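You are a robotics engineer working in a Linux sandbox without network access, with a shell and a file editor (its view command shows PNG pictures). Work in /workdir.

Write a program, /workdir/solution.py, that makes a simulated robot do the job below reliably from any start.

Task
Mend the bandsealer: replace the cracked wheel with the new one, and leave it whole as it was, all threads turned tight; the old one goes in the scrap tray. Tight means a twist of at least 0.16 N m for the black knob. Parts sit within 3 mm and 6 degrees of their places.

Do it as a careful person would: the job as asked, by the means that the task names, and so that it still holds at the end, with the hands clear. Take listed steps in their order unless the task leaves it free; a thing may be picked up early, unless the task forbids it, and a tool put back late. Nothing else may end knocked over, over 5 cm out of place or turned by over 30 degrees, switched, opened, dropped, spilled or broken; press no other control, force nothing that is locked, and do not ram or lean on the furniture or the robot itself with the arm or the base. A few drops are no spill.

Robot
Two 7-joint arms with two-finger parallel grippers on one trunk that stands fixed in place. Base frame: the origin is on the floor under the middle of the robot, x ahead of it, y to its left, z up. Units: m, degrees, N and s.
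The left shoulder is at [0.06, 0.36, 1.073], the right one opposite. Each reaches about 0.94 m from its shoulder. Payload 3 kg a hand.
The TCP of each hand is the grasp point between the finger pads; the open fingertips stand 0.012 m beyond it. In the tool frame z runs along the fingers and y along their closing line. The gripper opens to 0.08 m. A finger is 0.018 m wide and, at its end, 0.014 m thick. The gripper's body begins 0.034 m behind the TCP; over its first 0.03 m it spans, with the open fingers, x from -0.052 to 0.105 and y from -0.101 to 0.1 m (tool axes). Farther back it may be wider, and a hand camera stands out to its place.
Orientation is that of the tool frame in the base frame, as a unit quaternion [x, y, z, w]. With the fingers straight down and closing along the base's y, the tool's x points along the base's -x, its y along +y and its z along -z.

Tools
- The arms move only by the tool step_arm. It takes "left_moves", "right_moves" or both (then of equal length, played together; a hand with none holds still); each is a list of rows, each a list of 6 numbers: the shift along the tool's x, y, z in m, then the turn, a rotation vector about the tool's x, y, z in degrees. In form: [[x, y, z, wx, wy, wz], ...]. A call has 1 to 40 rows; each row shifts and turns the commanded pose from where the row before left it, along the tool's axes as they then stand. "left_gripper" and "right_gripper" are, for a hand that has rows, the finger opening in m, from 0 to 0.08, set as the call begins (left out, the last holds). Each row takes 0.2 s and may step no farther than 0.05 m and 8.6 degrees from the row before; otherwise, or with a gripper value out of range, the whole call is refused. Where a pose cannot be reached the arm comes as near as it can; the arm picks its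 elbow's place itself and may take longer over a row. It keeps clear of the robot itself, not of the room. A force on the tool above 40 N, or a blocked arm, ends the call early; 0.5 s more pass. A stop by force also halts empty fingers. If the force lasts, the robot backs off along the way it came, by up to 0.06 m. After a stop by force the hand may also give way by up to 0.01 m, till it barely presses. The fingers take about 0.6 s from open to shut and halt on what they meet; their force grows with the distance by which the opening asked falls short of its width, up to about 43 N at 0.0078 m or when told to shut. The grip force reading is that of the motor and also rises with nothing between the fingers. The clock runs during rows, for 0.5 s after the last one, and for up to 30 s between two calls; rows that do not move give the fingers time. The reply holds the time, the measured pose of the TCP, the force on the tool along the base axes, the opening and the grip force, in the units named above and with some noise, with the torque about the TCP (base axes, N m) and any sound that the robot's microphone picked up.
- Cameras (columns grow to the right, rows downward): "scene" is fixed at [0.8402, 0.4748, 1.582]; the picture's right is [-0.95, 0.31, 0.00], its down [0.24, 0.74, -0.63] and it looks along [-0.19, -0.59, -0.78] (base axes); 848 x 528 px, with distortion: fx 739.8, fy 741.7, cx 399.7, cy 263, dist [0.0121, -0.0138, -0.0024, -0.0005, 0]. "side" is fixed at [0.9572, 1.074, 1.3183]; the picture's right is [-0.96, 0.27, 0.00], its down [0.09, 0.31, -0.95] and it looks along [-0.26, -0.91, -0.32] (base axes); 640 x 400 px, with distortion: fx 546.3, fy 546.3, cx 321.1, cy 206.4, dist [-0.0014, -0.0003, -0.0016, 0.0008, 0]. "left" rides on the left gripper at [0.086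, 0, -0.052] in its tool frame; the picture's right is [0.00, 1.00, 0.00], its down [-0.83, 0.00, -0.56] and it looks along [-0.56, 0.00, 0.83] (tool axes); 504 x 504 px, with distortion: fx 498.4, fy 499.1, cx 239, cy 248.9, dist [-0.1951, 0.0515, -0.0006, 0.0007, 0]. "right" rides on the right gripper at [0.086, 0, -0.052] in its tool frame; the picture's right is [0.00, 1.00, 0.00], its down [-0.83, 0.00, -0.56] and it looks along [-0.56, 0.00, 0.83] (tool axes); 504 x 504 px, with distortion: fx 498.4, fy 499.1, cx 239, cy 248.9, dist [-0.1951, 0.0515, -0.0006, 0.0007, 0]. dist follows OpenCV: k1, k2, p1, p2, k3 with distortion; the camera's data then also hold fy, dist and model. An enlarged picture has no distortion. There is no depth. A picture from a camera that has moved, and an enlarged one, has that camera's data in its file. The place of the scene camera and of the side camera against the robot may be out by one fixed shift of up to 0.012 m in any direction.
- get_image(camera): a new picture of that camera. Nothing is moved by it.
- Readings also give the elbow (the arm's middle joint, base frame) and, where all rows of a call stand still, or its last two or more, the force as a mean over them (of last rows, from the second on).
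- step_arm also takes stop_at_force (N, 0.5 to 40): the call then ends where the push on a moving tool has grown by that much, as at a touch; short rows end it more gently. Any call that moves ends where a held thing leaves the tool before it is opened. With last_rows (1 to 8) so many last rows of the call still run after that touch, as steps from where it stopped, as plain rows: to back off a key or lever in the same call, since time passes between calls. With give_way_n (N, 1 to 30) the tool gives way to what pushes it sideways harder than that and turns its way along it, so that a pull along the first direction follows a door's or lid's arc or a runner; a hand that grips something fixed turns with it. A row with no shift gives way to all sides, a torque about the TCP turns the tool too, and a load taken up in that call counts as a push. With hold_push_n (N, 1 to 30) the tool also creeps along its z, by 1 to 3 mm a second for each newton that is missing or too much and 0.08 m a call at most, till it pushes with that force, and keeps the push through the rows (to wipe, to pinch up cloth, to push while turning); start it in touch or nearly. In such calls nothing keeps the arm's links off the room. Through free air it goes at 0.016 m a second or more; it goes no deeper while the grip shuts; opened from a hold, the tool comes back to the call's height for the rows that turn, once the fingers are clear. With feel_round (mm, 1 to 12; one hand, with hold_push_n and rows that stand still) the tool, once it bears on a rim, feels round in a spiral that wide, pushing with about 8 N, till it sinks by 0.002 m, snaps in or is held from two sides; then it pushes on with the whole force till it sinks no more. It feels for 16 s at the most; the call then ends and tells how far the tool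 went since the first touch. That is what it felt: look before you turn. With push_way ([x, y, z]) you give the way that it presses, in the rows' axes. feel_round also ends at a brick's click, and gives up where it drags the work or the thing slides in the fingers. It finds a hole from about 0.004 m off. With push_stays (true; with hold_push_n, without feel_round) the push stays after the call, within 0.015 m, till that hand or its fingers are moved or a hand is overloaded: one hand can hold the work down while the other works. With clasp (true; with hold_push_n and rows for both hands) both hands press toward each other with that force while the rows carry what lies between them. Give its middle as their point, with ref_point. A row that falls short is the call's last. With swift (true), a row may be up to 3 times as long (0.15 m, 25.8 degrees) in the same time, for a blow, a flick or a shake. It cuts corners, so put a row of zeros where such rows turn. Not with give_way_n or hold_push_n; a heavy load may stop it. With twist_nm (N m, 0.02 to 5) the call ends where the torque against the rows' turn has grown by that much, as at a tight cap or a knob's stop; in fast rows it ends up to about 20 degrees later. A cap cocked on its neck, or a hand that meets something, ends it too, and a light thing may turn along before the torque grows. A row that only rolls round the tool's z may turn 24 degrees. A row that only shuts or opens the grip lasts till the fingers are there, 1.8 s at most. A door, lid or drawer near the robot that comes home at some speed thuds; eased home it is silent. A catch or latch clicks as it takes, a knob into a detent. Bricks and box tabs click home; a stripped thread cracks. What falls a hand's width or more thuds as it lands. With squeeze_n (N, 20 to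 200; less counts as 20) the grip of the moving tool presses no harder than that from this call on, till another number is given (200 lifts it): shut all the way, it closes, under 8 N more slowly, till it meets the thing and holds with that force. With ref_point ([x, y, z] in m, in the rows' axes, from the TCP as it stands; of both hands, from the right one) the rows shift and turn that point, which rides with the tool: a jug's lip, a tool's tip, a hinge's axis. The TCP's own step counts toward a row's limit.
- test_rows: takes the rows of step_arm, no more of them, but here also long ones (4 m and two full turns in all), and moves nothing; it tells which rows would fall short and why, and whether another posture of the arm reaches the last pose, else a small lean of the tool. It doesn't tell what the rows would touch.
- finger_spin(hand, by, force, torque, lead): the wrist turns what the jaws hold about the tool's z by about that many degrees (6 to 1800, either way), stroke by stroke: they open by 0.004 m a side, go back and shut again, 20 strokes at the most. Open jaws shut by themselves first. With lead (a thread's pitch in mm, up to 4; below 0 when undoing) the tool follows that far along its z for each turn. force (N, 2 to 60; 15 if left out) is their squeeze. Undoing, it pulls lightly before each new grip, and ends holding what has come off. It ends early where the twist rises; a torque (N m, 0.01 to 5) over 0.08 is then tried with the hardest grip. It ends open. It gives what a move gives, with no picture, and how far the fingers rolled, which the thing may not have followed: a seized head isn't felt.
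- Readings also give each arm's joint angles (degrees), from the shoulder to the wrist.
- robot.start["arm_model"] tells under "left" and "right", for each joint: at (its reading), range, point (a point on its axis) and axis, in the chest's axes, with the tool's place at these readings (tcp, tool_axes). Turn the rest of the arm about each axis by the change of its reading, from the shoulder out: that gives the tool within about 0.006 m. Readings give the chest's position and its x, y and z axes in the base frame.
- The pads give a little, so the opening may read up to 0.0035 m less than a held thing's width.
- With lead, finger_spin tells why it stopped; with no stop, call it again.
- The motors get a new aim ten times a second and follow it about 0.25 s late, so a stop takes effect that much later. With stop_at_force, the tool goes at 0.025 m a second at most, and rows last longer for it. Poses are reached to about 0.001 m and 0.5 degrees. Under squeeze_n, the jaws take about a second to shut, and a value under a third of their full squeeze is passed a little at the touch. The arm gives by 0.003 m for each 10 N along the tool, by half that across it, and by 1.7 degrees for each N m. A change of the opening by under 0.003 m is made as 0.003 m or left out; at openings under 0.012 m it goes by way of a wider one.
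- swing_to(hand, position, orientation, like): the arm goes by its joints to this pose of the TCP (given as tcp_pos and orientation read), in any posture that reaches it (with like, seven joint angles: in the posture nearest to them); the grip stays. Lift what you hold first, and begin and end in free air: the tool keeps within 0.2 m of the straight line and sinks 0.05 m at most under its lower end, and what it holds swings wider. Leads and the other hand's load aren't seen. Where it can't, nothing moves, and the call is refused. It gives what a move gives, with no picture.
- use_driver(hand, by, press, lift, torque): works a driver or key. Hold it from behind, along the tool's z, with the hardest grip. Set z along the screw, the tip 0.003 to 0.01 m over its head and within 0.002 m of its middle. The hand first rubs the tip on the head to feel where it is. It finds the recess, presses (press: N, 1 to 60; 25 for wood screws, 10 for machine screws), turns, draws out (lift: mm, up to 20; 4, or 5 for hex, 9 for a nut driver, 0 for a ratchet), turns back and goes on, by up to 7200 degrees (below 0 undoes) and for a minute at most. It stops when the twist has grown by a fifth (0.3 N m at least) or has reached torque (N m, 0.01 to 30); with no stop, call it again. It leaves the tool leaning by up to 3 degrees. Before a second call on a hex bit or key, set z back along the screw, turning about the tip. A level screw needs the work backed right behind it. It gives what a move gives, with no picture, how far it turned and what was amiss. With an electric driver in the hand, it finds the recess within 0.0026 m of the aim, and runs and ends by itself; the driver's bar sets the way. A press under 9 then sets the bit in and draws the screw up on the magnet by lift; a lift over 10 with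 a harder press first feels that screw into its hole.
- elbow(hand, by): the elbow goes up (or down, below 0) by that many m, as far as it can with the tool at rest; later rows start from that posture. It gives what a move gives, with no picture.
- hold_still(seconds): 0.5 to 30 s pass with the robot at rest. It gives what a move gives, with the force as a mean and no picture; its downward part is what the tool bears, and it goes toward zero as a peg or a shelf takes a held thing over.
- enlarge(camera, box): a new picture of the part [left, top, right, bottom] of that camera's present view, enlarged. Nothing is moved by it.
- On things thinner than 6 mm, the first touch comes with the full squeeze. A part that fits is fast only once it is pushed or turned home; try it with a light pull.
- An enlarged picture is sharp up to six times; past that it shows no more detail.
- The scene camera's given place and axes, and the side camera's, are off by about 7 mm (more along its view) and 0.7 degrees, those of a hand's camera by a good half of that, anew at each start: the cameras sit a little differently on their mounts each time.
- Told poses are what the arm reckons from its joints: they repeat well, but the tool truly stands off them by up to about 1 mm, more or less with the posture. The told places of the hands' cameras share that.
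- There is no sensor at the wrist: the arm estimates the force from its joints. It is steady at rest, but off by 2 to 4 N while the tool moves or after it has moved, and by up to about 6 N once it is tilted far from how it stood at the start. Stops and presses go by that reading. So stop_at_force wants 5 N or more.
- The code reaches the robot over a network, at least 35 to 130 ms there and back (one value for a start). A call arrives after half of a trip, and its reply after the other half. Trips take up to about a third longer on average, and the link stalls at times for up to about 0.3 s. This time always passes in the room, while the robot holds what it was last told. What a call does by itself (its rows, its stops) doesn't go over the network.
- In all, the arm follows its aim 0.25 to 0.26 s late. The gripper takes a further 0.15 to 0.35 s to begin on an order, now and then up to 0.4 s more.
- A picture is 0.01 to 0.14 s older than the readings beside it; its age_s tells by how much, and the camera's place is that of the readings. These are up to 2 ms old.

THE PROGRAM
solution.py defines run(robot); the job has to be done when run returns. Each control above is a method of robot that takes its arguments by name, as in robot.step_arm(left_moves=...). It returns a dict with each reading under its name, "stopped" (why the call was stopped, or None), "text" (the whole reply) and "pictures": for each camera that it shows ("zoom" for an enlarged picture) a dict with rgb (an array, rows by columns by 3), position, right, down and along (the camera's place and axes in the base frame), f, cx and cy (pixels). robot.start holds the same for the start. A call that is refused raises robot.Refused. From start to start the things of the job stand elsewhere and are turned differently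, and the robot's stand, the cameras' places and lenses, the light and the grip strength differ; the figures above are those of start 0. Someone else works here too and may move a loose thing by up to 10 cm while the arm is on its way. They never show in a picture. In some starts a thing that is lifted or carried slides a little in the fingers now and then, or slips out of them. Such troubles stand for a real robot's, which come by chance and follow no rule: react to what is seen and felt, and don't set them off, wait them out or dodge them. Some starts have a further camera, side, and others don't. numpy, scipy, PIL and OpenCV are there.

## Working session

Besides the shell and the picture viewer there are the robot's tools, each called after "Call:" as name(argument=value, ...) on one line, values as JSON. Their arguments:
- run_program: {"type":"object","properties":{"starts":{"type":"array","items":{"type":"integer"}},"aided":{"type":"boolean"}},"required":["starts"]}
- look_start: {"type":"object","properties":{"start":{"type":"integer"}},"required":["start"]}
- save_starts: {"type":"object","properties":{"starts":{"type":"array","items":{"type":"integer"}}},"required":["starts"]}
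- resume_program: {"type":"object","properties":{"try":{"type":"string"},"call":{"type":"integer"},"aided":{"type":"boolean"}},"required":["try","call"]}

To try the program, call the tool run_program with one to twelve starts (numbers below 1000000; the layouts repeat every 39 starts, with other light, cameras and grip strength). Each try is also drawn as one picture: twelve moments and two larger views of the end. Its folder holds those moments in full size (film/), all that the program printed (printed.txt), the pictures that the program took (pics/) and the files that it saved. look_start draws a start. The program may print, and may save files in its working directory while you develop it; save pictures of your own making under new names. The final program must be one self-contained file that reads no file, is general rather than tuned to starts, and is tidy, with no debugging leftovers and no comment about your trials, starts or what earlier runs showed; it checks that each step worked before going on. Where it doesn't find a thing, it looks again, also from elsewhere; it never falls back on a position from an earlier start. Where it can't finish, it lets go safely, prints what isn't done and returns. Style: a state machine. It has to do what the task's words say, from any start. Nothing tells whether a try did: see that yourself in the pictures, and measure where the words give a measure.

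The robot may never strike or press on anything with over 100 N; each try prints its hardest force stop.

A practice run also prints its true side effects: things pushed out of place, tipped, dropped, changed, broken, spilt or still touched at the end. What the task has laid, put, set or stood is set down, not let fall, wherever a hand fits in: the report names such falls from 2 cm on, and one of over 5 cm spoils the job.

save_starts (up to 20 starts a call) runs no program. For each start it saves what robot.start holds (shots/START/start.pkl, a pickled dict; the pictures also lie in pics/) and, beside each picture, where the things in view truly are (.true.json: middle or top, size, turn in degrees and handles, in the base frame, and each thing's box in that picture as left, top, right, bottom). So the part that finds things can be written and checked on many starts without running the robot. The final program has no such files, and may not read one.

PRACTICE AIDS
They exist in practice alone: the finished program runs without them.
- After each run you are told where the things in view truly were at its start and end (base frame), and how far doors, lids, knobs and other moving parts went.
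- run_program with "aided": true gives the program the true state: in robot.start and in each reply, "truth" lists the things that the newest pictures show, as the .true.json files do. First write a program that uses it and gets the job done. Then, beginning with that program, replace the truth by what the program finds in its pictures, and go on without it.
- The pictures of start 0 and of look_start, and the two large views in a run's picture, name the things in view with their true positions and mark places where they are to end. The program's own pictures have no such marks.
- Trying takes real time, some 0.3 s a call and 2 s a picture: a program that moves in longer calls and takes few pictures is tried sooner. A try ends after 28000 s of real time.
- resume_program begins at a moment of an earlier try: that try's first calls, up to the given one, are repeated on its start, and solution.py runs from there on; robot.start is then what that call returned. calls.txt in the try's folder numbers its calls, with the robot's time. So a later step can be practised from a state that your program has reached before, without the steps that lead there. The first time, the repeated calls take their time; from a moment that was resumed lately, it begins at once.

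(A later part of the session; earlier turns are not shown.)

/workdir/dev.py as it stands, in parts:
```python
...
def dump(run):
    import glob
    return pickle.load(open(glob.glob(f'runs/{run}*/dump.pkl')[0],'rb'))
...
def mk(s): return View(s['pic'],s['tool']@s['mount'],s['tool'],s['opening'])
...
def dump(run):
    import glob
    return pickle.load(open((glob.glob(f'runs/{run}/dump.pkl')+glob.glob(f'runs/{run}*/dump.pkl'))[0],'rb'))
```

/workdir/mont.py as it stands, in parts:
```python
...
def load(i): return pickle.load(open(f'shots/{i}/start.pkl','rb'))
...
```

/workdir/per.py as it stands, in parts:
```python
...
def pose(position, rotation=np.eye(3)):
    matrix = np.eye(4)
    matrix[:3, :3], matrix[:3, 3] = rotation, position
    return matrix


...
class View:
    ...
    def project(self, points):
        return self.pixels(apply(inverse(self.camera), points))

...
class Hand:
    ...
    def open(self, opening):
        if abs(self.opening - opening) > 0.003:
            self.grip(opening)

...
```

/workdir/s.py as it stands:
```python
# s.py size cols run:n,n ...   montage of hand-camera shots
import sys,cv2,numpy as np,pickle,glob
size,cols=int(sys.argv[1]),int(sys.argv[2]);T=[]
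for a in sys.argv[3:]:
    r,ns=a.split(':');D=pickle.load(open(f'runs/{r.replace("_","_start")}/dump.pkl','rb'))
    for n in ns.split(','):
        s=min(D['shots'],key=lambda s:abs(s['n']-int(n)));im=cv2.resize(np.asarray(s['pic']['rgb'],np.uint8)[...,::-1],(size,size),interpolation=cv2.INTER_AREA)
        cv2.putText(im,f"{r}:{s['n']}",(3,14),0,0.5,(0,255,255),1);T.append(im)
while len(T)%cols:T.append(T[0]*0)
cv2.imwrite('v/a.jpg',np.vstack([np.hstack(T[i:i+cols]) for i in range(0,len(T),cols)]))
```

```bash
cd /workdir && cat > lg.sh <<'E'
# lg.sh run from-pattern [n] [width]
sed -n "/$2/,\$p" runs/$1/log.txt | grep -v get_image | grep -v "measure.*share 0.[0-4]" | awk '/measure/{c++; if(c>3) next} !/measure/{c=0} {print}' | head -${3:-60} | sed 's/t_force=8.0/g8/; s/ueeze_n=40.0//; s/truetilt/tt/; s/, / /g; s/ Mz [-0-9.]*//; s/ q7 [-0-9.]*//; s/stopped in row/STOP/; s/the commanded pose.*measured one//; s/the force on the tool changed by as much.*/touch/' | cut -c1-${4:-330}
E
sh lg.sh 016_start20 "^103 " 30 250; echo; sh lg.sh 016_start10 "== start_knob" 75 220
```

```text
103 step l 6 t 353.8 [0.7425 0.0455 0.8188] yaw -61.3 lean 20.1 F [-0.1 -1.9 0.5] w 0.0595  
   measure new wheel share 0.90 d 0.15 moved [1.5 1.3 -0.3 -0.2 0.1 -0.9] tilt 0.2 err [0.3 -0.5 0.4] yaw -0.3 tt 0
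   plan new wheel right yaw(sealer) 19 lean 0 off [0.0 0.0 -2.0] gap 12 strain 3.4 None
105 step l 23 t 361.0 [0.359 0.4581 1.1536] yaw 0.1 lean 0.5 F [0.1 -1.8 1.1] w 0.0595  
106 step l 2 g8 t 362.0 [0.3595 0.4602 1.1535] yaw 0.1 lean 0.3 F [0.2 -2.3 1.8] w 0.0595  
107 step r 1 gripper=0.067  t 363.0 [0.3605 -0.4597 1.1527] yaw 0.1 lean 0.2 F [-0.7 -0.5 0.6] w 0.0672  
108 step r 25 t 368.9 [0.7511 0.0283 0.8218] yaw -71.2 lean 0.1 F [-0.8 -2.4 0.3] w 0.0672  
   measure new wheel share 1.00 d 0.17 moved [1.4 -0.2 -0.3 0.6 0.5 -3.1] tilt 0.8 err [0.7 0.3 0.1] yaw -0.1 tt 0
!! setback the new wheel cannot be reached
== recover cpu 50
110 step r 1 gripper=0.0712  t 373.6 [0.7512 0.0281 0.8221] yaw -71.2 lean 0.1 F [-1.0 -2.4 0.1] w 0.0712  
111 step r 10 t_force=25.0 t 376.2 [0.7512 0.0281 0.8614] yaw -71.2 lean 0.1 F [0.2 0.3 -0.4] w 0.0712  
== fit_new cpu 50
!! setback the new wheel cannot be reached
== recover cpu 53
112 step r 1 gripper=0.0752  t 379.8 [0.7512 0.0282 0.8614] yaw -71.2 lean 0.1 F [0.2 0.4 -0.2] w 0.0751  
113 step r 10 t_force=25.0 t 382.4 [0.7517 0.0281 0.901] yaw -71.2 lean 0.1 F [-0.5 -0.5 0.0] w 0.0751  
== fit_new cpu 53
!! setback the new wheel cannot be reached
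== recover cpu 55
114 step r 1 gripper=0.0791  t 385.9 [0.7518 0.028 0.9009] yaw -71.2 lean 0.1 F [-0.5 -0.5 0.0] w 0.0792  
115 step r 10 t_force=25.0 t 388.5 [0.7514 0.028 0.941] yaw -71.2 lean 0.1 F [0.2 -0.2 0.3] w 0.0792  
== fit_new cpu 55
!! setback the new wheel cannot be reached
== recover cpu 57
== fit_new cpu 57
!! setback the new wheel cannot be reached
== recover cpu 59
== give_up cpu 59
116 step r 24 t 399.2 [0.3611 -0.4604 1.1548] yaw 0.1 lean 0.0 F [1.7 0.1 0.9] w 0.0792  

== start_knob cpu 44
   plan knob left yaw(sealer) 60 lean 0 off [0.0 0.0 -5.0] gap 12 strain 0.0 None
125 step l 1 gripper=0.0446  t 395.1 [0.6575 0.0684 0.8945] yaw -77.4 lean 4.7 F [-0.9 -1.5 -0.9] w 0.0442  
126 step l 5 t 397.5 [0.6693 -0.0373 0.8828] yaw -74.7 lean 0.3 F [-1.1 -0.1 -0.9] w 0.0442  
   measure knob share 0.92 d 0.15 moved [0.2 0.1 -0.3 0.2 0.1 -0.0] tilt 0.3 err [-0.5 0.1 1.1] yaw -0.0 tt 0
128 step l 2 t 399.0 [0.6701 -0.037 0.8568] yaw -74.2 lean 0.3 F [-0.4 -0.1 -0.9] w 0.0442  
129 step l 8 g8 t 401.2 [0.6696 -0.0366 0.8222] yaw -74.5 lean 0.3 F [-0.5 -1.5 0.5] w 0.0442  
   measure knob share 0.95 d 0.11 moved [-0.2 -0.6 0.5 0.4 0.4 -0.1] tilt 0.6 err [-0.1 0.6 1.6] yaw -0.1 tt 0
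131 step l 1 gripper=0.0  t 403.3 [0.6695 -0.0366 0.822] yaw -74.5 lean 0.2 F [-0.6 -1.5 0.5] w 0.0274  
132 step l 4 t_force=25.0 t 404.7 [0.6695 -0.0365 0.8331] yaw -74.5 lean 0.2 F [-0.8 -1.0 -0.2] w 0.0274  
133 step l 3 t 407.1 [0.6695 -0.0365 0.8644] yaw -74.5 lean 0.3 F [-0.5 -0.9 -1.9] w 0.0274  
134 step l 5 t 408.9 [0.6587 0.0636 0.8786] yaw -64.2 lean 0.3 F [0.5 -1.4 -0.6] w 0.0274  
   measure knob share 1.00 d 0.11 moved [0.2 0.5 0.1 0.7 0.6 -6.2] tilt 0.9 err [-0.2 1.5 1.3] yaw -0.0 tt 0
136 step l 2 t 410.6 [0.6585 0.0629 0.8796] yaw -67.8 lean 0.3 F [0.0 -2.0 -1.1] w 0.0274  
   measure knob share 1.00 d 0.11 moved [-0.0 0.0 -0.0 0.7 0.7 -0.2] tilt 1.0 err [-0.4 0.7 1.2] yaw 0.1 tt 0
138 step l 5 g8 t 412.8 [0.6586 0.0632 0.8677] yaw -67.8 lean 0.3 F [-1.3 -2.2 0.5] w 0.0274  
139 step l 2 g8 t 413.8 [0.6592 0.0637 0.8669] yaw -67.8 lean 0.6 F [-1.3 -2.3 0.5] w 0.0274  
140 step l 2 g8 t 414.7 [0.6584 0.064 0.8669] yaw -67.8 lean 0.3 F [-1.5 -1.6 -0.5] w 0.0274  
141 step l 6 g8 t 416.4 [0.6578 0.0642 0.8596] yaw -67.8 lean 0.3 F [-0.9 -1.2 -0.4] w 0.0274 STOP 5 (left hand): touch
142 fing l 0 by=360 force=25 lead=1.25 torque=0.35 t 445.6 [0.6582 0.0639 0.8587] yaw -67.8 lean 0.2 F [-1.0 -0.9 -0.6] w 0.0424  ['fingers rolled: 360.0' 'strokes: 4']
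== tighten cpu 50
   measure knob share 0.94 d 0.11 moved [0.3 -0.3 -0.4 0.3 0.5 1.5] tilt 0.6 err [0.2 1.1 0.9] yaw 0.6 tt 0
144 step l 4 g8 t 447.6 [0.6588 0.0639 0.8588] yaw -45.2 lean 0.3 F [-1.1 -0.7 -0.2] w 0.0424  
145 fing l 0 by=720 force=25 lead=1.25 torque=0.35 t 492.4 [0.659 0.0632 0.8558] yaw 134.7 lean 0.7 F [-1.8 -1.1 -1.2] w 0.0455  ['fingers rolled: 720.0' 'strokes: 5']
   measure knob share 0.84 d 0.11 moved [-0.6 -0.1 0.6 -0.3 -0.9 -0.6] tilt 0.9 err [0.9 0.3 1.5] yaw 0.0 tt 0
147 step l 24 g8 t 498.3 [0.6592 0.0628 0.8562] yaw -45.0 lean 0.3 F [-0.4 -1.1 -1.4] w 0.0455  
148 fing l 0 by=720 force=25 lead=1.25 torque=0.35 t 543.1 [0.6587 0.0636 0.8538] yaw 134.8 lean 0.8 F [-0.8 -0.5 -1.3] w 0.0455  ['fingers rolled: 720.0' 'strokes: 5']
   measure knob share 0.54 d 0.10 moved [3.0 -1.0 3.1 -1.3 -1.2 1.5] tilt 1.7 err [5.4 -3.9 4.2] yaw -19.0 tt 0
!! setback the knob is not on its stud
== recover cpu 52
150 step l 1 gripper=0.0495  t 545.3 [0.6587 0.0636 0.8538] yaw 134.8 lean 0.8 F [-0.8 -0.6 -1.2] w 0.0494  
151 step l 10 t_force=25.0 t 547.9 [0.658 0.0627 0.893] yaw 134.8 lean 0.8 F [-0.8 -1.2 -0.4] w 0.0494  
== tighten cpu 52
== start_knob cpu 52
   plan knob left yaw(sealer) 76 lean 0 off [-0.0 -0.0 -5.0] gap 14 strain 0.0 None
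152 step l 1 gripper=0.0446  t 549.7 [0.658 0.0627 0.893] yaw 134.8 lean 0.8 F [-0.7 -1.1 -0.4] w 0.0445  
153 step l 22 t 555.5 [0.6635 0.0587 0.9183] yaw -58.6 lean 0.3 F [-1.3 -0.9 -1.0] w 0.0445  
   measure knob share 0.89 d 0.14 moved [0.7 -1.2 -3.3 -0.1 -0.3 21.2] tilt 0.3 err [0.1 0.9 0.9] yaw 0.7 tt 0
   plan knob left yaw(sealer) 106 lean 0 off [0.0 0.0 -5.0] gap 15 strain 0.0 None
155 step l 5 t 560.3 [0.6578 0.0642 0.9141] yaw -28.7 lean 0.2 F [-0.6 -1.2 0.5] w 0.0445  
   measure knob share 0.83 d 0.15 moved [-0.1 0.1 0.3 -0.0 -0.4 -0.1] tilt 0.4 err [0.0 1.0 1.2] yaw 0.6 tt 0
157 step l 2 t 561.7 [0.6583 0.0641 0.889] yaw -28.8 lean 0.3 F [-1.3 -0.6 -0.2] w 0.0445  
158 step l 8 g8 t 563.9 [0.6583 0.0636 0.8538] yaw -28.8 lean 0.3 F [-2.2 -1.2 -0.2] w 0.0445  
   measure knob share 0.86 d 0.11 moved [-0.2 -0.2 -0.3 -0.4 -0.6 0.0] tilt 0.8 err [-0.1 0.7 0.9] yaw 0.6 tt 0
160 step l 1 gripper=0.0  t 566.2 [0.6581 0.0636 0.8539] yaw -28.8 lean 0.3 F [-3.4 -2.8 0.1] w 0.0272  
161 step l 6 t_force=25.0 t 567.6 [0.6581 0.0636 0.8539] yaw -28.7 lean 0.3 F [-2.6 -1.8 0.1] w 0.0272 STOP 4 (left hand): touch
!! setback the left hand stopped 22 mm short
== recover cpu 58
162 step l 10 t_force=25.0 t 569.0 [0.6581 0.0636 0.8539] yaw -28.7 lean 0.3 F [-2.2 -1.5 0.1] w 0.0272 STOP 4 (left hand): touch
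   measure knob share 0.69 d 0.10 moved [-4.8 5.8 4.1 2.7 1.7 -4.6] tilt 3.3 err [-6.7 4.4 5.0] yaw 1.1 tt 0
   measure knob share 0.91 d 0.11 moved [0.4 -0.5 -5.3 -0.9 -1.0 -5.2] tilt 1.2 err [0.4 0.4 0.6] yaw 0.6 tt 0
164 step l 3 t 572.4 [0.6576 0.0642 0.8562] yaw -28.8 lean 0.3 F [-2.0 -0.4 -1.6] w 0.0272 STOP 3 (left hand): the force on the tool passed its limit at 45 N (the readings are from after the stop);  
!! setback the left hand stopped 28 mm short
== start_knob cpu 60
== tighten cpu 60
   measure knob share 0.65 d 0.10 moved [-4.4 5.8 4.3 2.7 1.8 -4.4] tilt 3.2 err [-6.4 4.5 5.2] yaw 0.2 tt 0
!! setback the knob is not on its stud
== recover cpu 60
166 step l 10 t_force=25.0 t 574.3 [0.6576 0.0642 0.8562] yaw -28.8 lean 0.3 F [2.7 -2.0 -1.2] w 0.0272 STOP 4 (left hand): touch
   measure knob share 0.87 d 0.11 moved [0.5 -0.5 -2.2 -1.1 -1.1 0.3] tilt 1.0 err [0.5 0.7 0.7] yaw -0.2 tt 0
168 step l 3 t 576.2 [0.655 0.0655 0.8626] yaw -28.7 lean 0.5 F [-9.6 6.8 17.3] w 0.0271 STOP 3 (left hand): the force on the tool passed its limit at 43 N (the readings are from after the stop);  
!! setback the left hand stopped 24 mm short
== tighten cpu 61
== start_knob cpu 61
169 step l 2 t 577.5 [0.6546 0.0655 0.8642] yaw -28.7 lean 1.0 F [5.1 -2.6 -26.3] w 0.0268  
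170 step l 5 g8 t 578.6 [0.656 0.0643 0.8928] yaw -28.7 lean 0.0 F [-1.1 -1.0 -0.3] w 0.0 STOP 4 (left hand): the held thing left the tool;  
!! setback the knob slipped out of the fingers
== recover cpu 61
171 step l 1 gripper=0.004  t 579.8 [0.656 0.0646 0.8924] yaw -28.7 lean 0.1 F [-1.0 -1.1 -0.8] w 0.004  
172 step l 10 t_force=25.0 t 582.4 [0.6559 0.064 0.9322] yaw -28.7 lean 0.1 F [-1.3 -0.8 -0.6] w 0.004  
== start_knob cpu 61
173 step l 1 gripper=0.06  t 583.7 [0.6558 0.064 0.9322] yaw -28.7 lean 0.1 F [-1.3 -0.8 -0.6] w 0.06  
174 step l 8 t 586.0 [0.5456 0.0458 1.1002] yaw 10.0 lean 9.9 F [-0.7 0.1 -0.6] w 0.06  
   measure knob share 0.88 d 0.37 moved [-20.4 -4.0 34.9 1.4 0.1 17.1] tilt 1.4 err [-0.4 1.3 2.6] yaw 0.6 tt 0
   measure knob share 0.87 d 0.37 moved [-0.6 -0.1 3.1 1.5 0.2 17.0] tilt 1.5 err [-0.6 1.2 2.7] yaw 0.5 tt 0
```

```bash
cd /workdir && sh lg.sh 016_start31 "== park_knob" 22 220; echo; sh lg.sh 016_start34 "== check" 24 200; echo; head -40 runs/016_start5/log.txt | cut -c1-200
```

```text
== park_knob cpu 51
89 step l 13 t 353.6 [0.669 -0.0383 0.8703] yaw 3.6 lean 0.3 F [0.3 2.5 -1.4] w 0.0292  
90 step l 2 t 354.6 [0.6679 -0.0388 0.8606] yaw 3.6 lean 0.3 F [0.8 3.8 0.1] w 0.0292  
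   measure knob share 0.98 d 0.10 moved [0.7 -0.5 -0.0 0.9 -0.0 4.9] tilt 0.8 err [-0.7 0.2 0.7] yaw 0.5 tt 0
92 step l 10 t 357.8 [0.6692 -0.0394 0.8594] yaw -61.2 lean 0.3 F [1.8 0.9 1.4] w 0.0289  
   measure knob share 0.71 d 0.09 moved [1.5 -2.9 3.0 -0.8 -3.2 -10.6] tilt 3.2 err [-1.8 2.9 4.5] yaw -1.9 tt 0
!! setback the knob cannot be put down as it is held
== recover cpu 52
94 step l 10 t_force=25.0 t 361.1 [0.6692 -0.039 0.8987] yaw -61.6 lean 0.4 F [0.4 1.4 -0.3] w 0.0289  
   measure knob share 0.71 d 0.09 moved [0.2 -0.2 0.2 0.3 0.1 -0.1] tilt 3.1 err [-1.9 2.6 4.0] yaw -2.3 tt 0
!! setback the knob cannot be put down as it is held
== park_knob cpu 53
!! setback the knob cannot be put down as it is held
== recover cpu 53
96 step l 10 t_force=25.0 t 364.7 [0.6693 -0.0387 0.9385] yaw -61.6 lean 0.4 F [1.1 0.4 -1.8] w 0.0289  
   measure knob share 0.76 d 0.09 moved [0.1 -0.2 0.2 0.4 0.3 -0.3] tilt 2.9 err [-1.9 3.1 4.0] yaw -1.6 tt 0
!! setback the knob cannot be put down as it is held
== park_knob cpu 54
!! setback the knob cannot be put down as it is held
== recover cpu 54
   measure knob share 0.75 d 0.09 moved [-0.0 0.0 -0.0 0.4 0.3 0.0] tilt 2.9 err [-1.9 3.0 3.9] yaw -1.6 tt 0
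!! setback the knob cannot be put down as it is held

== check cpu 73
159 step r 1 gripper=0.06  t 600.6 [0.7187 -0.1919 0.9135] yaw -0.1 lean 0.2 F [-1.0 -1.2 -2.3] w 0.0597  
160 step r 8 t 602.8 [0.7069 -0.202 1.0996] yaw -50.1 lean 0.3 F [-0.5 0.4 -0.1] w 0.0597  
   tray 0.48 (array([ 0.833 -0.354]) 72) ([0.831 -0.351 0.755] 73.0)
   tray 0.11 (array([ 0.829 -0.391]) 75) ([0.831 -0.351 0.755] 73.0)
   tray 0.38 (array([ 0.856 -0.34 ]) 75) ([0.831 -0.351 0.755] 73.0)
164 step r 9 t 608.9 [0.5682 -0.343 1.0985] yaw 0.0 lean 10.0 F [-1.1 -1.3 -0.3] w 0.0597  
   tray 0.56 (array([ 0.834 -0.35 ]) 72) ([0.831 -0.351 0.755] 73.0)
166 step r 12 t 612.7 [0.6234 -0.0247 1.0989] yaw -59.7 lean 0.1 F [-1.9 -0.7 -0.2] w 0.0597  
   tray 0.01 (array([ 0.835 -0.356]) 72) ([0.831 -0.351 0.755] 73.0)
168 step r 10 t 616.0 [0.5339 0.0249 1.0997] yaw 9.8 lean 0.2 F [-0.3 -0.8 -1.1] w 0.0597  
   tray 0.00 (array([0.991 0.336]) 102) ([0.831 -0.351 0.755] 73.0)
170 step r 12 t 619.8 [0.4722 -0.2981 1.0993] yaw -29.9 lean 10.0 F [-0.6 1.0 -1.0] w 0.0597  
   tray 0.50 (array([ 0.833 -0.352]) 72) ([0.831 -0.351 0.755] 73.0)
172 step r 14 t 624.3 [0.6693 0.0269 1.0982] yaw -19.8 lean 10.0 F [-1.5 0.2 -1.7] w 0.0597  
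   tray 0.02 (array([ 0.837 -0.37 ]) 87) ([0.831 -0.351 0.755] 73.0)
174 step r 8 t 627.4 [0.691 -0.1674 1.0993] yaw -30.0 lean 10.0 F [-1.1 0.0 0.6] w 0.0597  
   tray 0.39 (array([ 0.833 -0.354]) 75) ([0.831 -0.351 0.755] 73.0)
176 step r 12 t 631.2 [0.3904 -0.0908 1.0994] yaw 9.7 lean 9.8 F [-1.6 0.4 -1.6] w 0.0597  
   tray 0.00 (array([ 0.203 -0.096]) 171) ([0.831 -0.351 0.755] 73.0)
178 step r 13 t 635.1 [0.4799 -0.1981 1.0991] yaw -79.9 lean 9.9 F [-0.2 1.1 -0.5] w 0.0597  
   tray 0.00 (array([ 0.789 -0.56 ]) 105) ([0.831 -0.351 0.755] 73.0)
!! setback the scrap tray is not to be seen
== recover cpu 83

== survey cpu 1
1 get_image scene
2 get_image side
3 step r 15 t 4.2 [0.3592, -0.4602, 1.153] yaw -0.0 lean 0.1 F [1.0, -1.2, 1.0] Mz -0.04 w 0.08 q7 -10.0  
4 step l 1 gripper=0.06 ueeze_n=40.0 t 5.4 [0.5302, 0.4028, 1.0358] yaw -0.0 lean 0.0 F [-0.5, 0.9, -0.9] Mz -0.01 w 0.06 q7 -5.5  
5 step l 17 t 9.5 [0.2977, 0.0182, 1.1005] yaw 20.2 lean 20.0 F [0.4, 0.3, 2.6] Mz 0.06 w 0.06 q7 65.5  
6 get_image left
   fit finger_outline share 0.97 moved [-0.5, -0.0, -0.3, -0.0, 0.0, 0.4] at [212.2, -13.8, 1113.5, 79.4, 113.1, 58.1]
   fit sealer_outline share 0.70 moved [-18.1, 6.8, -1.3, 0.2, -0.2, 3.2] at [591.0, 135.0, 834.7, -0.1, -0.4, -134.8]
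7 step l 9 t 13.7 [0.5281, 0.0239, 1.0982] yaw 10.1 lean 0.2 F [1.2, 0.4, 1.4] Mz -0.04 w 0.06 q7 48.6  
8 get_image left
9 step l 3 t 15.0 [0.5048, -0.0087, 1.1087] yaw 9.8 lean 0.2 F [0.8, 0.9, 2.0] Mz 0.09 w 0.06 q7 52.1  
10 get_image left
11 step l 3 t 16.4 [0.4934, 0.0176, 1.1229] yaw 10.2 lean 0.2 F [-0.7, 0.6, 2.3] Mz -0.09 w 0.06 q7 47.7  
12 get_image left
13 get_image scene
14 get_image side
15 step l 4 t 21.5 [0.5261, 0.069, 1.0983] yaw 20.1 lean 9.9 F [-0.8, -0.2, 1.5] Mz 0.0 w 0.06 q7 56.0  
16 get_image left
17 step l 7 t 23.9 [0.5748, -0.0188, 1.098] yaw 49.9 lean 19.8 F [-1.5, 0.0, 0.9] Mz -0.14 w 0.06 q7 106.8  
18 get_image left
   measure new wheel share 0.58 d 0.55 moved [2.1, 4.6, -3.0, 0.2, 0.3, -22.7] tilt 0.4 err [3.1, 3.7, -4.3] yaw 1.3 truetilt 0
   measure new wheel share 0.57 d 0.54 moved [56.8, 55.4, -67.4, 0.1, 0.5, -22.2] tilt 0.5 err [1.8, 2.4, -2.6] yaw 1.8 truetilt 0
19 step l 3 t 26.2 [0.5502, -0.0507, 1.1088] yaw 49.7 lean 19.8 F [-0.4, 0.1, 0.8] Mz -0.07 w 0.06 q7 109.7  
20 get_image left
21 step l 2 t 27.4 [0.5525, -0.046, 1.1232] yaw 49.7 lean 19.9 F [-1.4, 1.2, 0.8] Mz -0.1 w 0.06 q7 108.4  
22 get_image left
23 step l 12 t 33.5 [0.7157, 0.1318, 0.9189] yaw 40.1 lean 10.4 F [-0.3, 2.4, 1.5] Mz 0.07 w 0.06 q7 84.4  
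24 step l 2 t_force=8.0 t 34.6 [0.7167, 0.129, 0.9191] yaw 40.1 lean 10.1 F [-0.4, 0.8, 2.4] Mz 0.05 w 0.06 q7 84.3  
25 get_image left
   measure new wheel share 0.47 d 0.28 moved [-1.5, -3.5, 4.9, 0.2, 0.1, -1.2] tilt 0.6 err [0.4, 0.9, 0.7] yaw 0.1 truetilt 0
   measure new wheel share 0.47 d 0.28 moved [-4.8, -0.8, 5.1, 0.5, 0.4, -23.9] tilt 0.6 err [0.3, 0.9, 0.8] yaw 0.1 truetilt 0
26 step l 11 t 38.5 [0.5042, 0.2393, 1.0991] yaw 0.1 lean 19.8 F [0.3, 0.2, 2.7] Mz 0.09 w 0.06 q7 3.4  
27 get_image left
28 step l 15 t 42.5 [0.5533, -0.1558, 1.0971] yaw -39.7 lean 19.9 F [-0.3, 1.1, 1.8] Mz -0.02 w 0.06 q7 25.7  
29 get_image left
   measure new wheel share 0.87 d 0.75 moved [25.2, -5.5, -9.8, 4.4, -11.5, 20.7] tilt 12.3 err [353.2, -399.4, 54.9] yaw -45.0 truetilt 0
   measure new wheel share 0.23 d 0.68 moved [-6.1, 0.5, 0.3, -3.0, -9.8, 9.4] tilt 10.2 err [287.9, -373.4, 65.0] yaw 33.1 truetilt 0
   measure new wheel share 0.24 d 0.68 moved [0.4, 1.8, 3.8, 1.0, 0.1, -18.4] tilt 1.0 err [288.4, -398.2, 68.5] yaw 5.6 truetilt 0
   measure new wheel share 0.18 d 0.62 moved [-4.1, 0.5, -1.7, -2.3, -0.5, -17.6] tilt 2.3 err [235.8, -387.5, 95.1] yaw 6.4 truetilt 0
```

```bash
cd /workdir && grep -n "left the tool\|leant\|passed its limit\|blocked" runs/016_*/log.txt | sed 's/runs.016_//; s/log.txt//' | cut -c1-120; for s in 5 10 27 26 20 34 42 31 38 14 7 23; do echo $s $(grep -c . runs/016_start$s/log.txt) $(grep "plan" runs/016_start$s/log.txt | wc -l); done; cat runs/016_start42/calls.txt | sed -n 105,112p | cut -c1-300; ls runs/016_start42 runs/016_start42/film
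```

```text
start10/:231:164 step l 3 t 572.4 [0.6576, 0.0642, 0.8562] yaw -28.8 lean 0.3 F [-2.0, -0.4, -1.6] Mz -0.04 w 0.0272 q7 
start10/:242:168 step l 3 t 576.2 [0.655, 0.0655, 0.8626] yaw -28.7 lean 0.5 F [-9.6, 6.8, 17.3] Mz -0.12 w 0.0271 q7 2.
start10/:247:170 step l 5 t_force=8.0 t 578.6 [0.656, 0.0643, 0.8928] yaw -28.7 lean 0.0 F [-1.1, -1.0, -0.3] Mz 0.05 w 
start26/:116:86 step l 3 t 332.2 [0.8825, 0.2304, 0.8019] yaw -145.7 lean 50.1 F [-2.1, -2.1, 2.0] Mz 0.16 w 0.0676 q7 -
start26/:119:88 step l 2 t 333.6 [0.8881, 0.2298, 0.8051] yaw -145.8 lean 50.4 F [-3.2, -1.4, -0.5] Mz 0.21 w 0.0676 q7 
start26/:122:89 step l 1 gripper=0.0716 ueeze_n=40.0 t 334.6 [0.8878, 0.2297, 0.8054] yaw -145.9 lean 50.5 F [-3.2, -1.7
start26/:123:90 step l 10 t_force=25.0 t 337.2 [0.8874, 0.2303, 0.8422] yaw -145.9 lean 50.4 F [-1.1, -1.6, 0.8] Mz 0.16
start26/:130:94 step l 2 t 345.8 [0.8801, 0.2298, 0.8006] yaw -145.3 lean 50.1 F [-1.7, -2.8, 0.5] Mz 0.4 w 0.0676 q7 -8
start26/:138:98 step l 3 t 356.7 [0.8789, 0.2295, 0.7995] yaw -145.2 lean 49.9 F [-0.8, -1.3, 0.8] Mz 0.28 w 0.0676 q7 -
start26/:141:100 step l 2 t 358.0 [0.8804, 0.2297, 0.8007] yaw -145.2 lean 49.9 F [-1.3, -1.8, 0.1] Mz 0.34 w 0.0676 q7 
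start26/:152:106 step l 2 t 370.8 [0.8888, 0.2296, 0.8054] yaw -145.2 lean 50.6 F [-2.5, -1.2, 0.4] Mz 0.16 w 0.0676 q7 
start26/:155:107 step l 1 gripper=0.0716 ueeze_n=40.0 t 372.0 [0.8885, 0.2307, 0.8044] yaw -145.1 lean 50.2 F [-3.2, -1.
start26/:156:108 step l 10 t_force=25.0 t 374.6 [0.8887, 0.2305, 0.8417] yaw -145.3 lean 50.1 F [-2.1, -2.4, 0.6] Mz 0.2
start26/:163:112 step l 2 t 384.1 [0.8888, 0.2293, 0.8054] yaw -145.4 lean 50.8 F [-1.8, -1.1, 1.3] Mz 0.19 w 0.0676 q7 
start26/:166:113 step l 1 gripper=0.0716 ueeze_n=40.0 t 385.1 [0.889, 0.2297, 0.8055] yaw -145.4 lean 50.8 F [-2.3, -2.3
start26/:167:114 step l 10 t_force=25.0 t 387.7 [0.8876, 0.2306, 0.8424] yaw -145.4 lean 50.6 F [-2.3, -2.1, 0.2] Mz 0.1
start38/:283:181 step r 3 t 662.8 [0.5099, -0.3193, 0.855] yaw -79.0 lean 0.4 F [7.5, -1.8, 0.0] Mz 0.01 w 0.0273 q7 40.
start38/:294:185 step r 3 t 666.7 [0.5099, -0.3193, 0.8552] yaw -79.0 lean 0.3 F [1.2, -1.8, 0.2] Mz 0.08 w 0.0273 q7 40
start38/:298:186 step r 3 t 667.9 [0.5098, -0.3188, 0.8609] yaw -79.0 lean 0.4 F [8.1, -4.0, 8.2] Mz 0.0 w 0.0273 q7 41.
start38/:305:189 step r 3 t 671.9 [0.5097, -0.3188, 0.8624] yaw -79.0 lean 0.4 F [4.4, -3.2, -2.7] Mz -0.06 w 0.027 q7 4
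start38/:308:190 step r 2 t 673.2 [0.5096, -0.3186, 0.8638] yaw -79.0 lean 0.3 F [5.0, -1.1, -2.1] Mz -0.06 w 0.0267 q7 
start38/:311:191 step r 10 t_force=25.0 t 674.6 [0.5085, -0.3182, 0.8847] yaw -79.0 lean 0.2 F [0.3, -2.3, 0.8] Mz -0.05
start42/:146:109 step r 17 t 361.4 [0.5102, -0.3209, 0.879] yaw -80.0 lean 0.3 F [1.6, 1.1, -0.9] Mz -0.15 w 0.0 q7 89.3
start42/:266:158 step r 23 t 483.3 [0.2968, -0.7494, 0.9529] yaw 0.6 lean 14.9 F [1.0, 4.2, 0.5] Mz -0.23 w 0.0447 q7 -7
start42/:273:161 step r 7 t 492.6 [0.2918, -0.7496, 0.9498] yaw 3.7 lean 15.2 F [0.1, -0.4, 0.3] Mz -0.21 w 0.0447 q7 -7
start42/:282:166 step r 7 t 504.3 [0.2915, -0.7491, 0.9525] yaw 3.9 lean 14.6 F [1.1, 1.8, 0.5] Mz -0.16 w 0.0447 q7 -78
start42/:289:169 step r 7 t 513.4 [0.2854, -0.7486, 0.9488] yaw 7.0 lean 14.5 F [-0.6, 5.2, 1.7] Mz -0.31 w 0.0447 q7 -8
start7/:125:92 step l 8 t_force=8.0 t 344.0 [0.9022, 0.1914, 0.7636] yaw -172.2 lean 30.0 F [0.2, 1.5, -0.3] Mz -0.06 w 
start7/:128:94 step l 1 gripper=0.0 ueeze_n=40.0 t 346.4 [0.9021, 0.1912, 0.7638] yaw -172.1 lean 29.9 F [1.5, 1.9, -1.8
start7/:129:95 step l 4 t_force=25.0 t 347.8 [0.9017, 0.1916, 0.7747] yaw -172.2 lean 30.0 F [1.6, 1.3, -1.2] Mz 0.01 w 
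5 154 1
10 296 6
27 237 4
26 169 6
20 189 3
34 401 7
42 295 7
31 186 0
38 314 6
14 183 3
7 214 4
23 177 3
105 351.5 s get_image
106 353.6 s step_arm
107 355.0 s step_arm
108 357.4 s step_arm
109 361.4 s step_arm
110 362.6 s step_arm
111 365.2 s step_arm
112 366.9 s step_arm
runs/016_start42:
calls.txt
dump.pkl
film
film.png
log.txt
pics
printed.txt
solution.py

runs/016_start42/film:
00_0s.png
01_13s.png
02_25s.png
03_42s.png
04_58s.png
05_240s.png
06_272s.png
07_320s.png
08_355s.png
09_417s.png
10_466s.png
11_520s.png
```

```bash
cd /workdir && python3 s.py 400 4 016_42:114,122,126 016_5:25,29 016_34:161 016_20:109 016_31:93; grep -n "^158\|^161\|^157\|^159" runs/016_start42/log.txt | cut -c1-330;  grep -n "^92 \|^94 \|^95 " runs/016_start7/log.txt | cut -c1-330; sed -n 41,52p runs/016_start5/log.txt | cut -c1-200
```

```text
265:157 step r 2 t 479.2 [0.3748, -0.5614, 0.9544] yaw -110.0 lean 29.8 F [1.1, 0.8, -0.4] Mz -0.05 w 0.0447 q7 82.7  
266:158 step r 23 t 483.3 [0.2968, -0.7494, 0.9529] yaw 0.6 lean 14.9 F [1.0, 4.2, 0.5] Mz -0.23 w 0.0447 q7 -75.7 stopped in row 18 (right hand): the force on the tool passed its limit at 47 N (the readings are from after the stop); the commanded pose is now the measured one 
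269:159 step r 1 gripper=0.04869999999999999 ueeze_n=40.0 t 485.0 [0.2967, -0.7495, 0.9532] yaw 0.7 lean 15.1 F [1.4, 1.7, 0.0] Mz -0.17 w 0.0487 q7 -75.9  
273:161 step r 7 t 492.6 [0.2918, -0.7496, 0.9498] yaw 3.7 lean 15.2 F [0.1, -0.4, 0.3] Mz -0.21 w 0.0447 q7 -79.6 stopped in row 2 (right hand): the force on the tool passed its limit at 62 N (the readings are from after the stop); the commanded pose is now the measured one 
125:92 step l 8 t_force=8.0 t 344.0 [0.9022, 0.1914, 0.7636] yaw -172.2 lean 30.0 F [0.2, 1.5, -0.3] Mz -0.06 w 0.0674 q7 -139.6  ['the left forearm leant on something, up to 7 N']
128:94 step l 1 gripper=0.0 ueeze_n=40.0 t 346.4 [0.9021, 0.1912, 0.7638] yaw -172.1 lean 29.9 F [1.5, 1.9, -1.8] Mz -0.04 w 0.0518 q7 -139.6  ['the left forearm leant on something, up to 8 N']
129:95 step l 4 t_force=25.0 t 347.8 [0.9017, 0.1916, 0.7747] yaw -172.2 lean 30.0 F [1.6, 1.3, -1.2] Mz 0.01 w 0.0518 q7 -139.4  ['the left forearm leant on something, up to 8 N']
   measure new wheel share 0.24 d 0.60 moved [-5.0, -0.4, 0.4, -1.5, -6.2, 18.2] tilt 6.4 err [220.9, -364.4, 97.1] yaw 42.1 truetilt 0
30 step l 3 t 46.3 [0.5246, -0.1836, 1.1077] yaw -40.0 lean 19.9 F [1.5, 1.0, 0.9] Mz 0.0 w 0.06 q7 28.5  
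31 get_image left
32 step l 3 t 47.7 [0.5266, -0.1328, 1.1215] yaw -39.7 lean 19.8 F [0.3, 0.4, 1.9] Mz 0.07 w 0.06 q7 22.5  
33 get_image left
34 get_image left
   measure new wheel share 0.21 d 0.78 moved [-5.9, -2.2, 0.3, 5.0, 1.2, 23.4] tilt 12.0 err [348.5, -403.5, 54.0] yaw -21.0 truetilt 0
   measure new wheel share 0.85 d 0.79 moved [23.3, -3.2, -10.4, 3.7, -6.3, 27.5] tilt 7.2 err [352.4, -414.6, 44.6] yaw -38.4 truetilt 0
   measure new wheel share 0.21 d 0.73 moved [-2.1, 1.5, 2.5, -1.7, -1.7, 6.8] tilt 2.4 err [293.1, -385.9, 57.4] yaw 30.7 truetilt 0
   measure new wheel share 0.26 d 0.73 moved [1.1, 1.0, 3.7, 2.2, 0.7, -25.8] tilt 2.3 err [288.2, -410.4, 58.6] yaw -1.8 truetilt 0
35 step l 3 t 54.6 [0.4971, -0.1608, 1.1321] yaw -39.9 lean 19.8 F [0.3, 0.9, 0.4] Mz -0.03 w 0.06 q7 26.3  
36 get_image left
```

View /workdir/v/a.jpg

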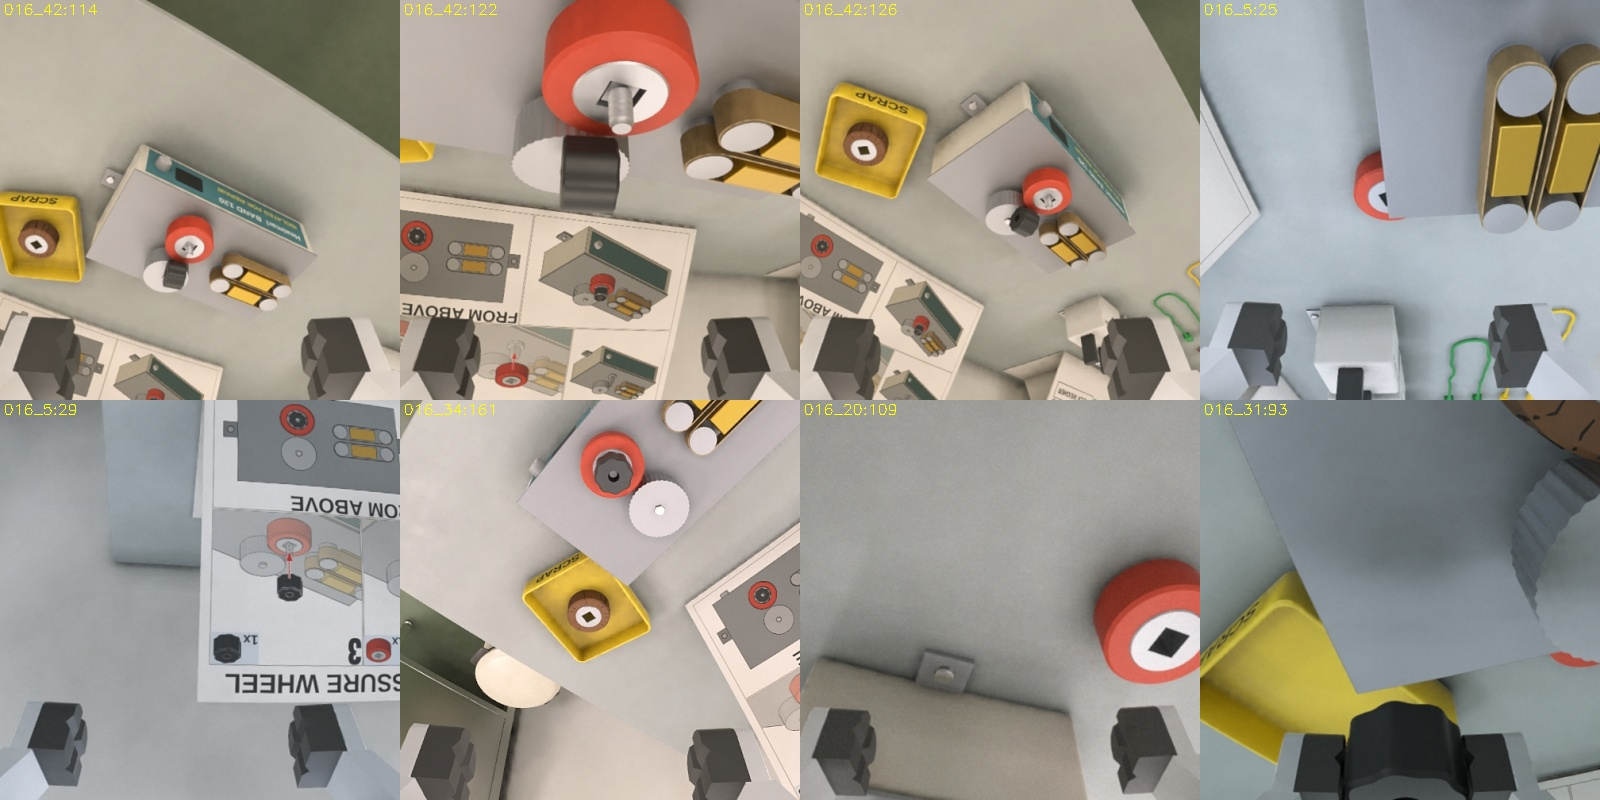

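```bash
cd /workdir && ls runs/016_start26/film runs/016_start7/film; python3 - <<'E'
import cv2,glob,numpy as np
from dev import *
a=cv2.imread(sorted(glob.glob('runs/016_start26/film/*'))[9]);b=cv2.imread(sorted(glob.glob('runs/016_start7/film/*'))[8]);print(a.shape)
D=dump('016_start42');print([s['n'] for s in D['shots'] if s['n']>110])
T=[]
for s in D['shots']:
    if s['n']>110:
        v=mk(s);c=np.array(s['truth']['black knob']['centre']);u=v.project(c).astype(int);d=np.linalg.norm(v.camera[:3,3]-c);r=int(498*.025/d)
        if (u>r).all() and (u<504-r).all(): T.append(cv2.resize(np.clip(v.rgb[u[1]-r:u[1]+r,u[0]-r:u[0]+r,::-1]*1.5,0,255).astype(np.uint8),(160,160),interpolation=cv2.INTER_CUBIC))
print(len(T),s['truth']['black knob'])
T=T[:20]
while len(T)%10:T.append(T[0]*0)
top=np.hstack([cv2.resize(x,(800,500)) for x in (a,b)])
cv2.imwrite('v/a.jpg',np.vstack([top]+[np.hstack(T[i:i+10]) for i in range(0,len(T),10)]))
import pickle
S=pickle.load(open('shots/26/start.pkl','rb'));print(S['arm_model']['left'])
E
```

```text
runs/016_start26/film:
00_0s.png
01_5s.png
02_17s.png
03_32s.png
04_44s.png
05_60s.png
06_122s.png
07_260s.png
08_294s.png
09_331s.png
10_369s.png
11_395s.png

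runs/016_start7/film:
00_0s.png
01_8s.png
02_24s.png
03_36s.png
04_53s.png
05_193s.png
06_277s.png
07_330s.png
08_366s.png
09_408s.png
10_543s.png
11_598s.png
(400, 640, 3)
[114, 116, 118, 120, 122, 126, 128, 130, 132, 134, 137, 139, 141, 143, 145, 147, 149, 151, 153, 155]
14 {'name': 'black knob', 'centre': [0.51, -0.353, 0.849], 'size': [0.03, 0.03, 0.02], 'yaw': -76.0, 'tilt': 90, 'foot_top_z': [0.829, 0.868]}
{'at': [-0.38, -13.75, 3.6, 126.62, 0.93, 67.12, 2.77], 'range': [[-164.0, 164.0], [-99.0, 99.0], [-164.0, 164.0], [6.0, 174.0], [-164.0, 164.0], [-33.0, 179.0], [-209.0, 119.0]], 'point': [[0.06, 0.36, 0.0], [0.06, 0.36, 0.0], [-0.0151, 0.3595, 0.3069], [0.0649, 0.3549, 0.3265], [0.4503, 0.335, 0.2531], [0.4503, 0.335, 0.2531], [0.5381, 0.3308, 0.1461]], 'axis': [[0.0, 0.0, -1.0], [-0.0066, 1.0, 0.0], [0.2376, 0.0016, -0.9714], [0.0543, 0.9984, 0.0149], [-0.9202, 0.0443, 0.389], [0.048, 0.9988, -0.0001], [0.0002, 0.0001, 1.0]], 'slides': [False, False, False, False, False, False, False], 'tcp': [0.5381, 0.3308, 0.0461], 'tool_axes': [[-1.0, -0.0003, 0.0002], [-0.0003, 1.0, -0.0001], [-0.0002, -0.0001, -1.0]]}
```

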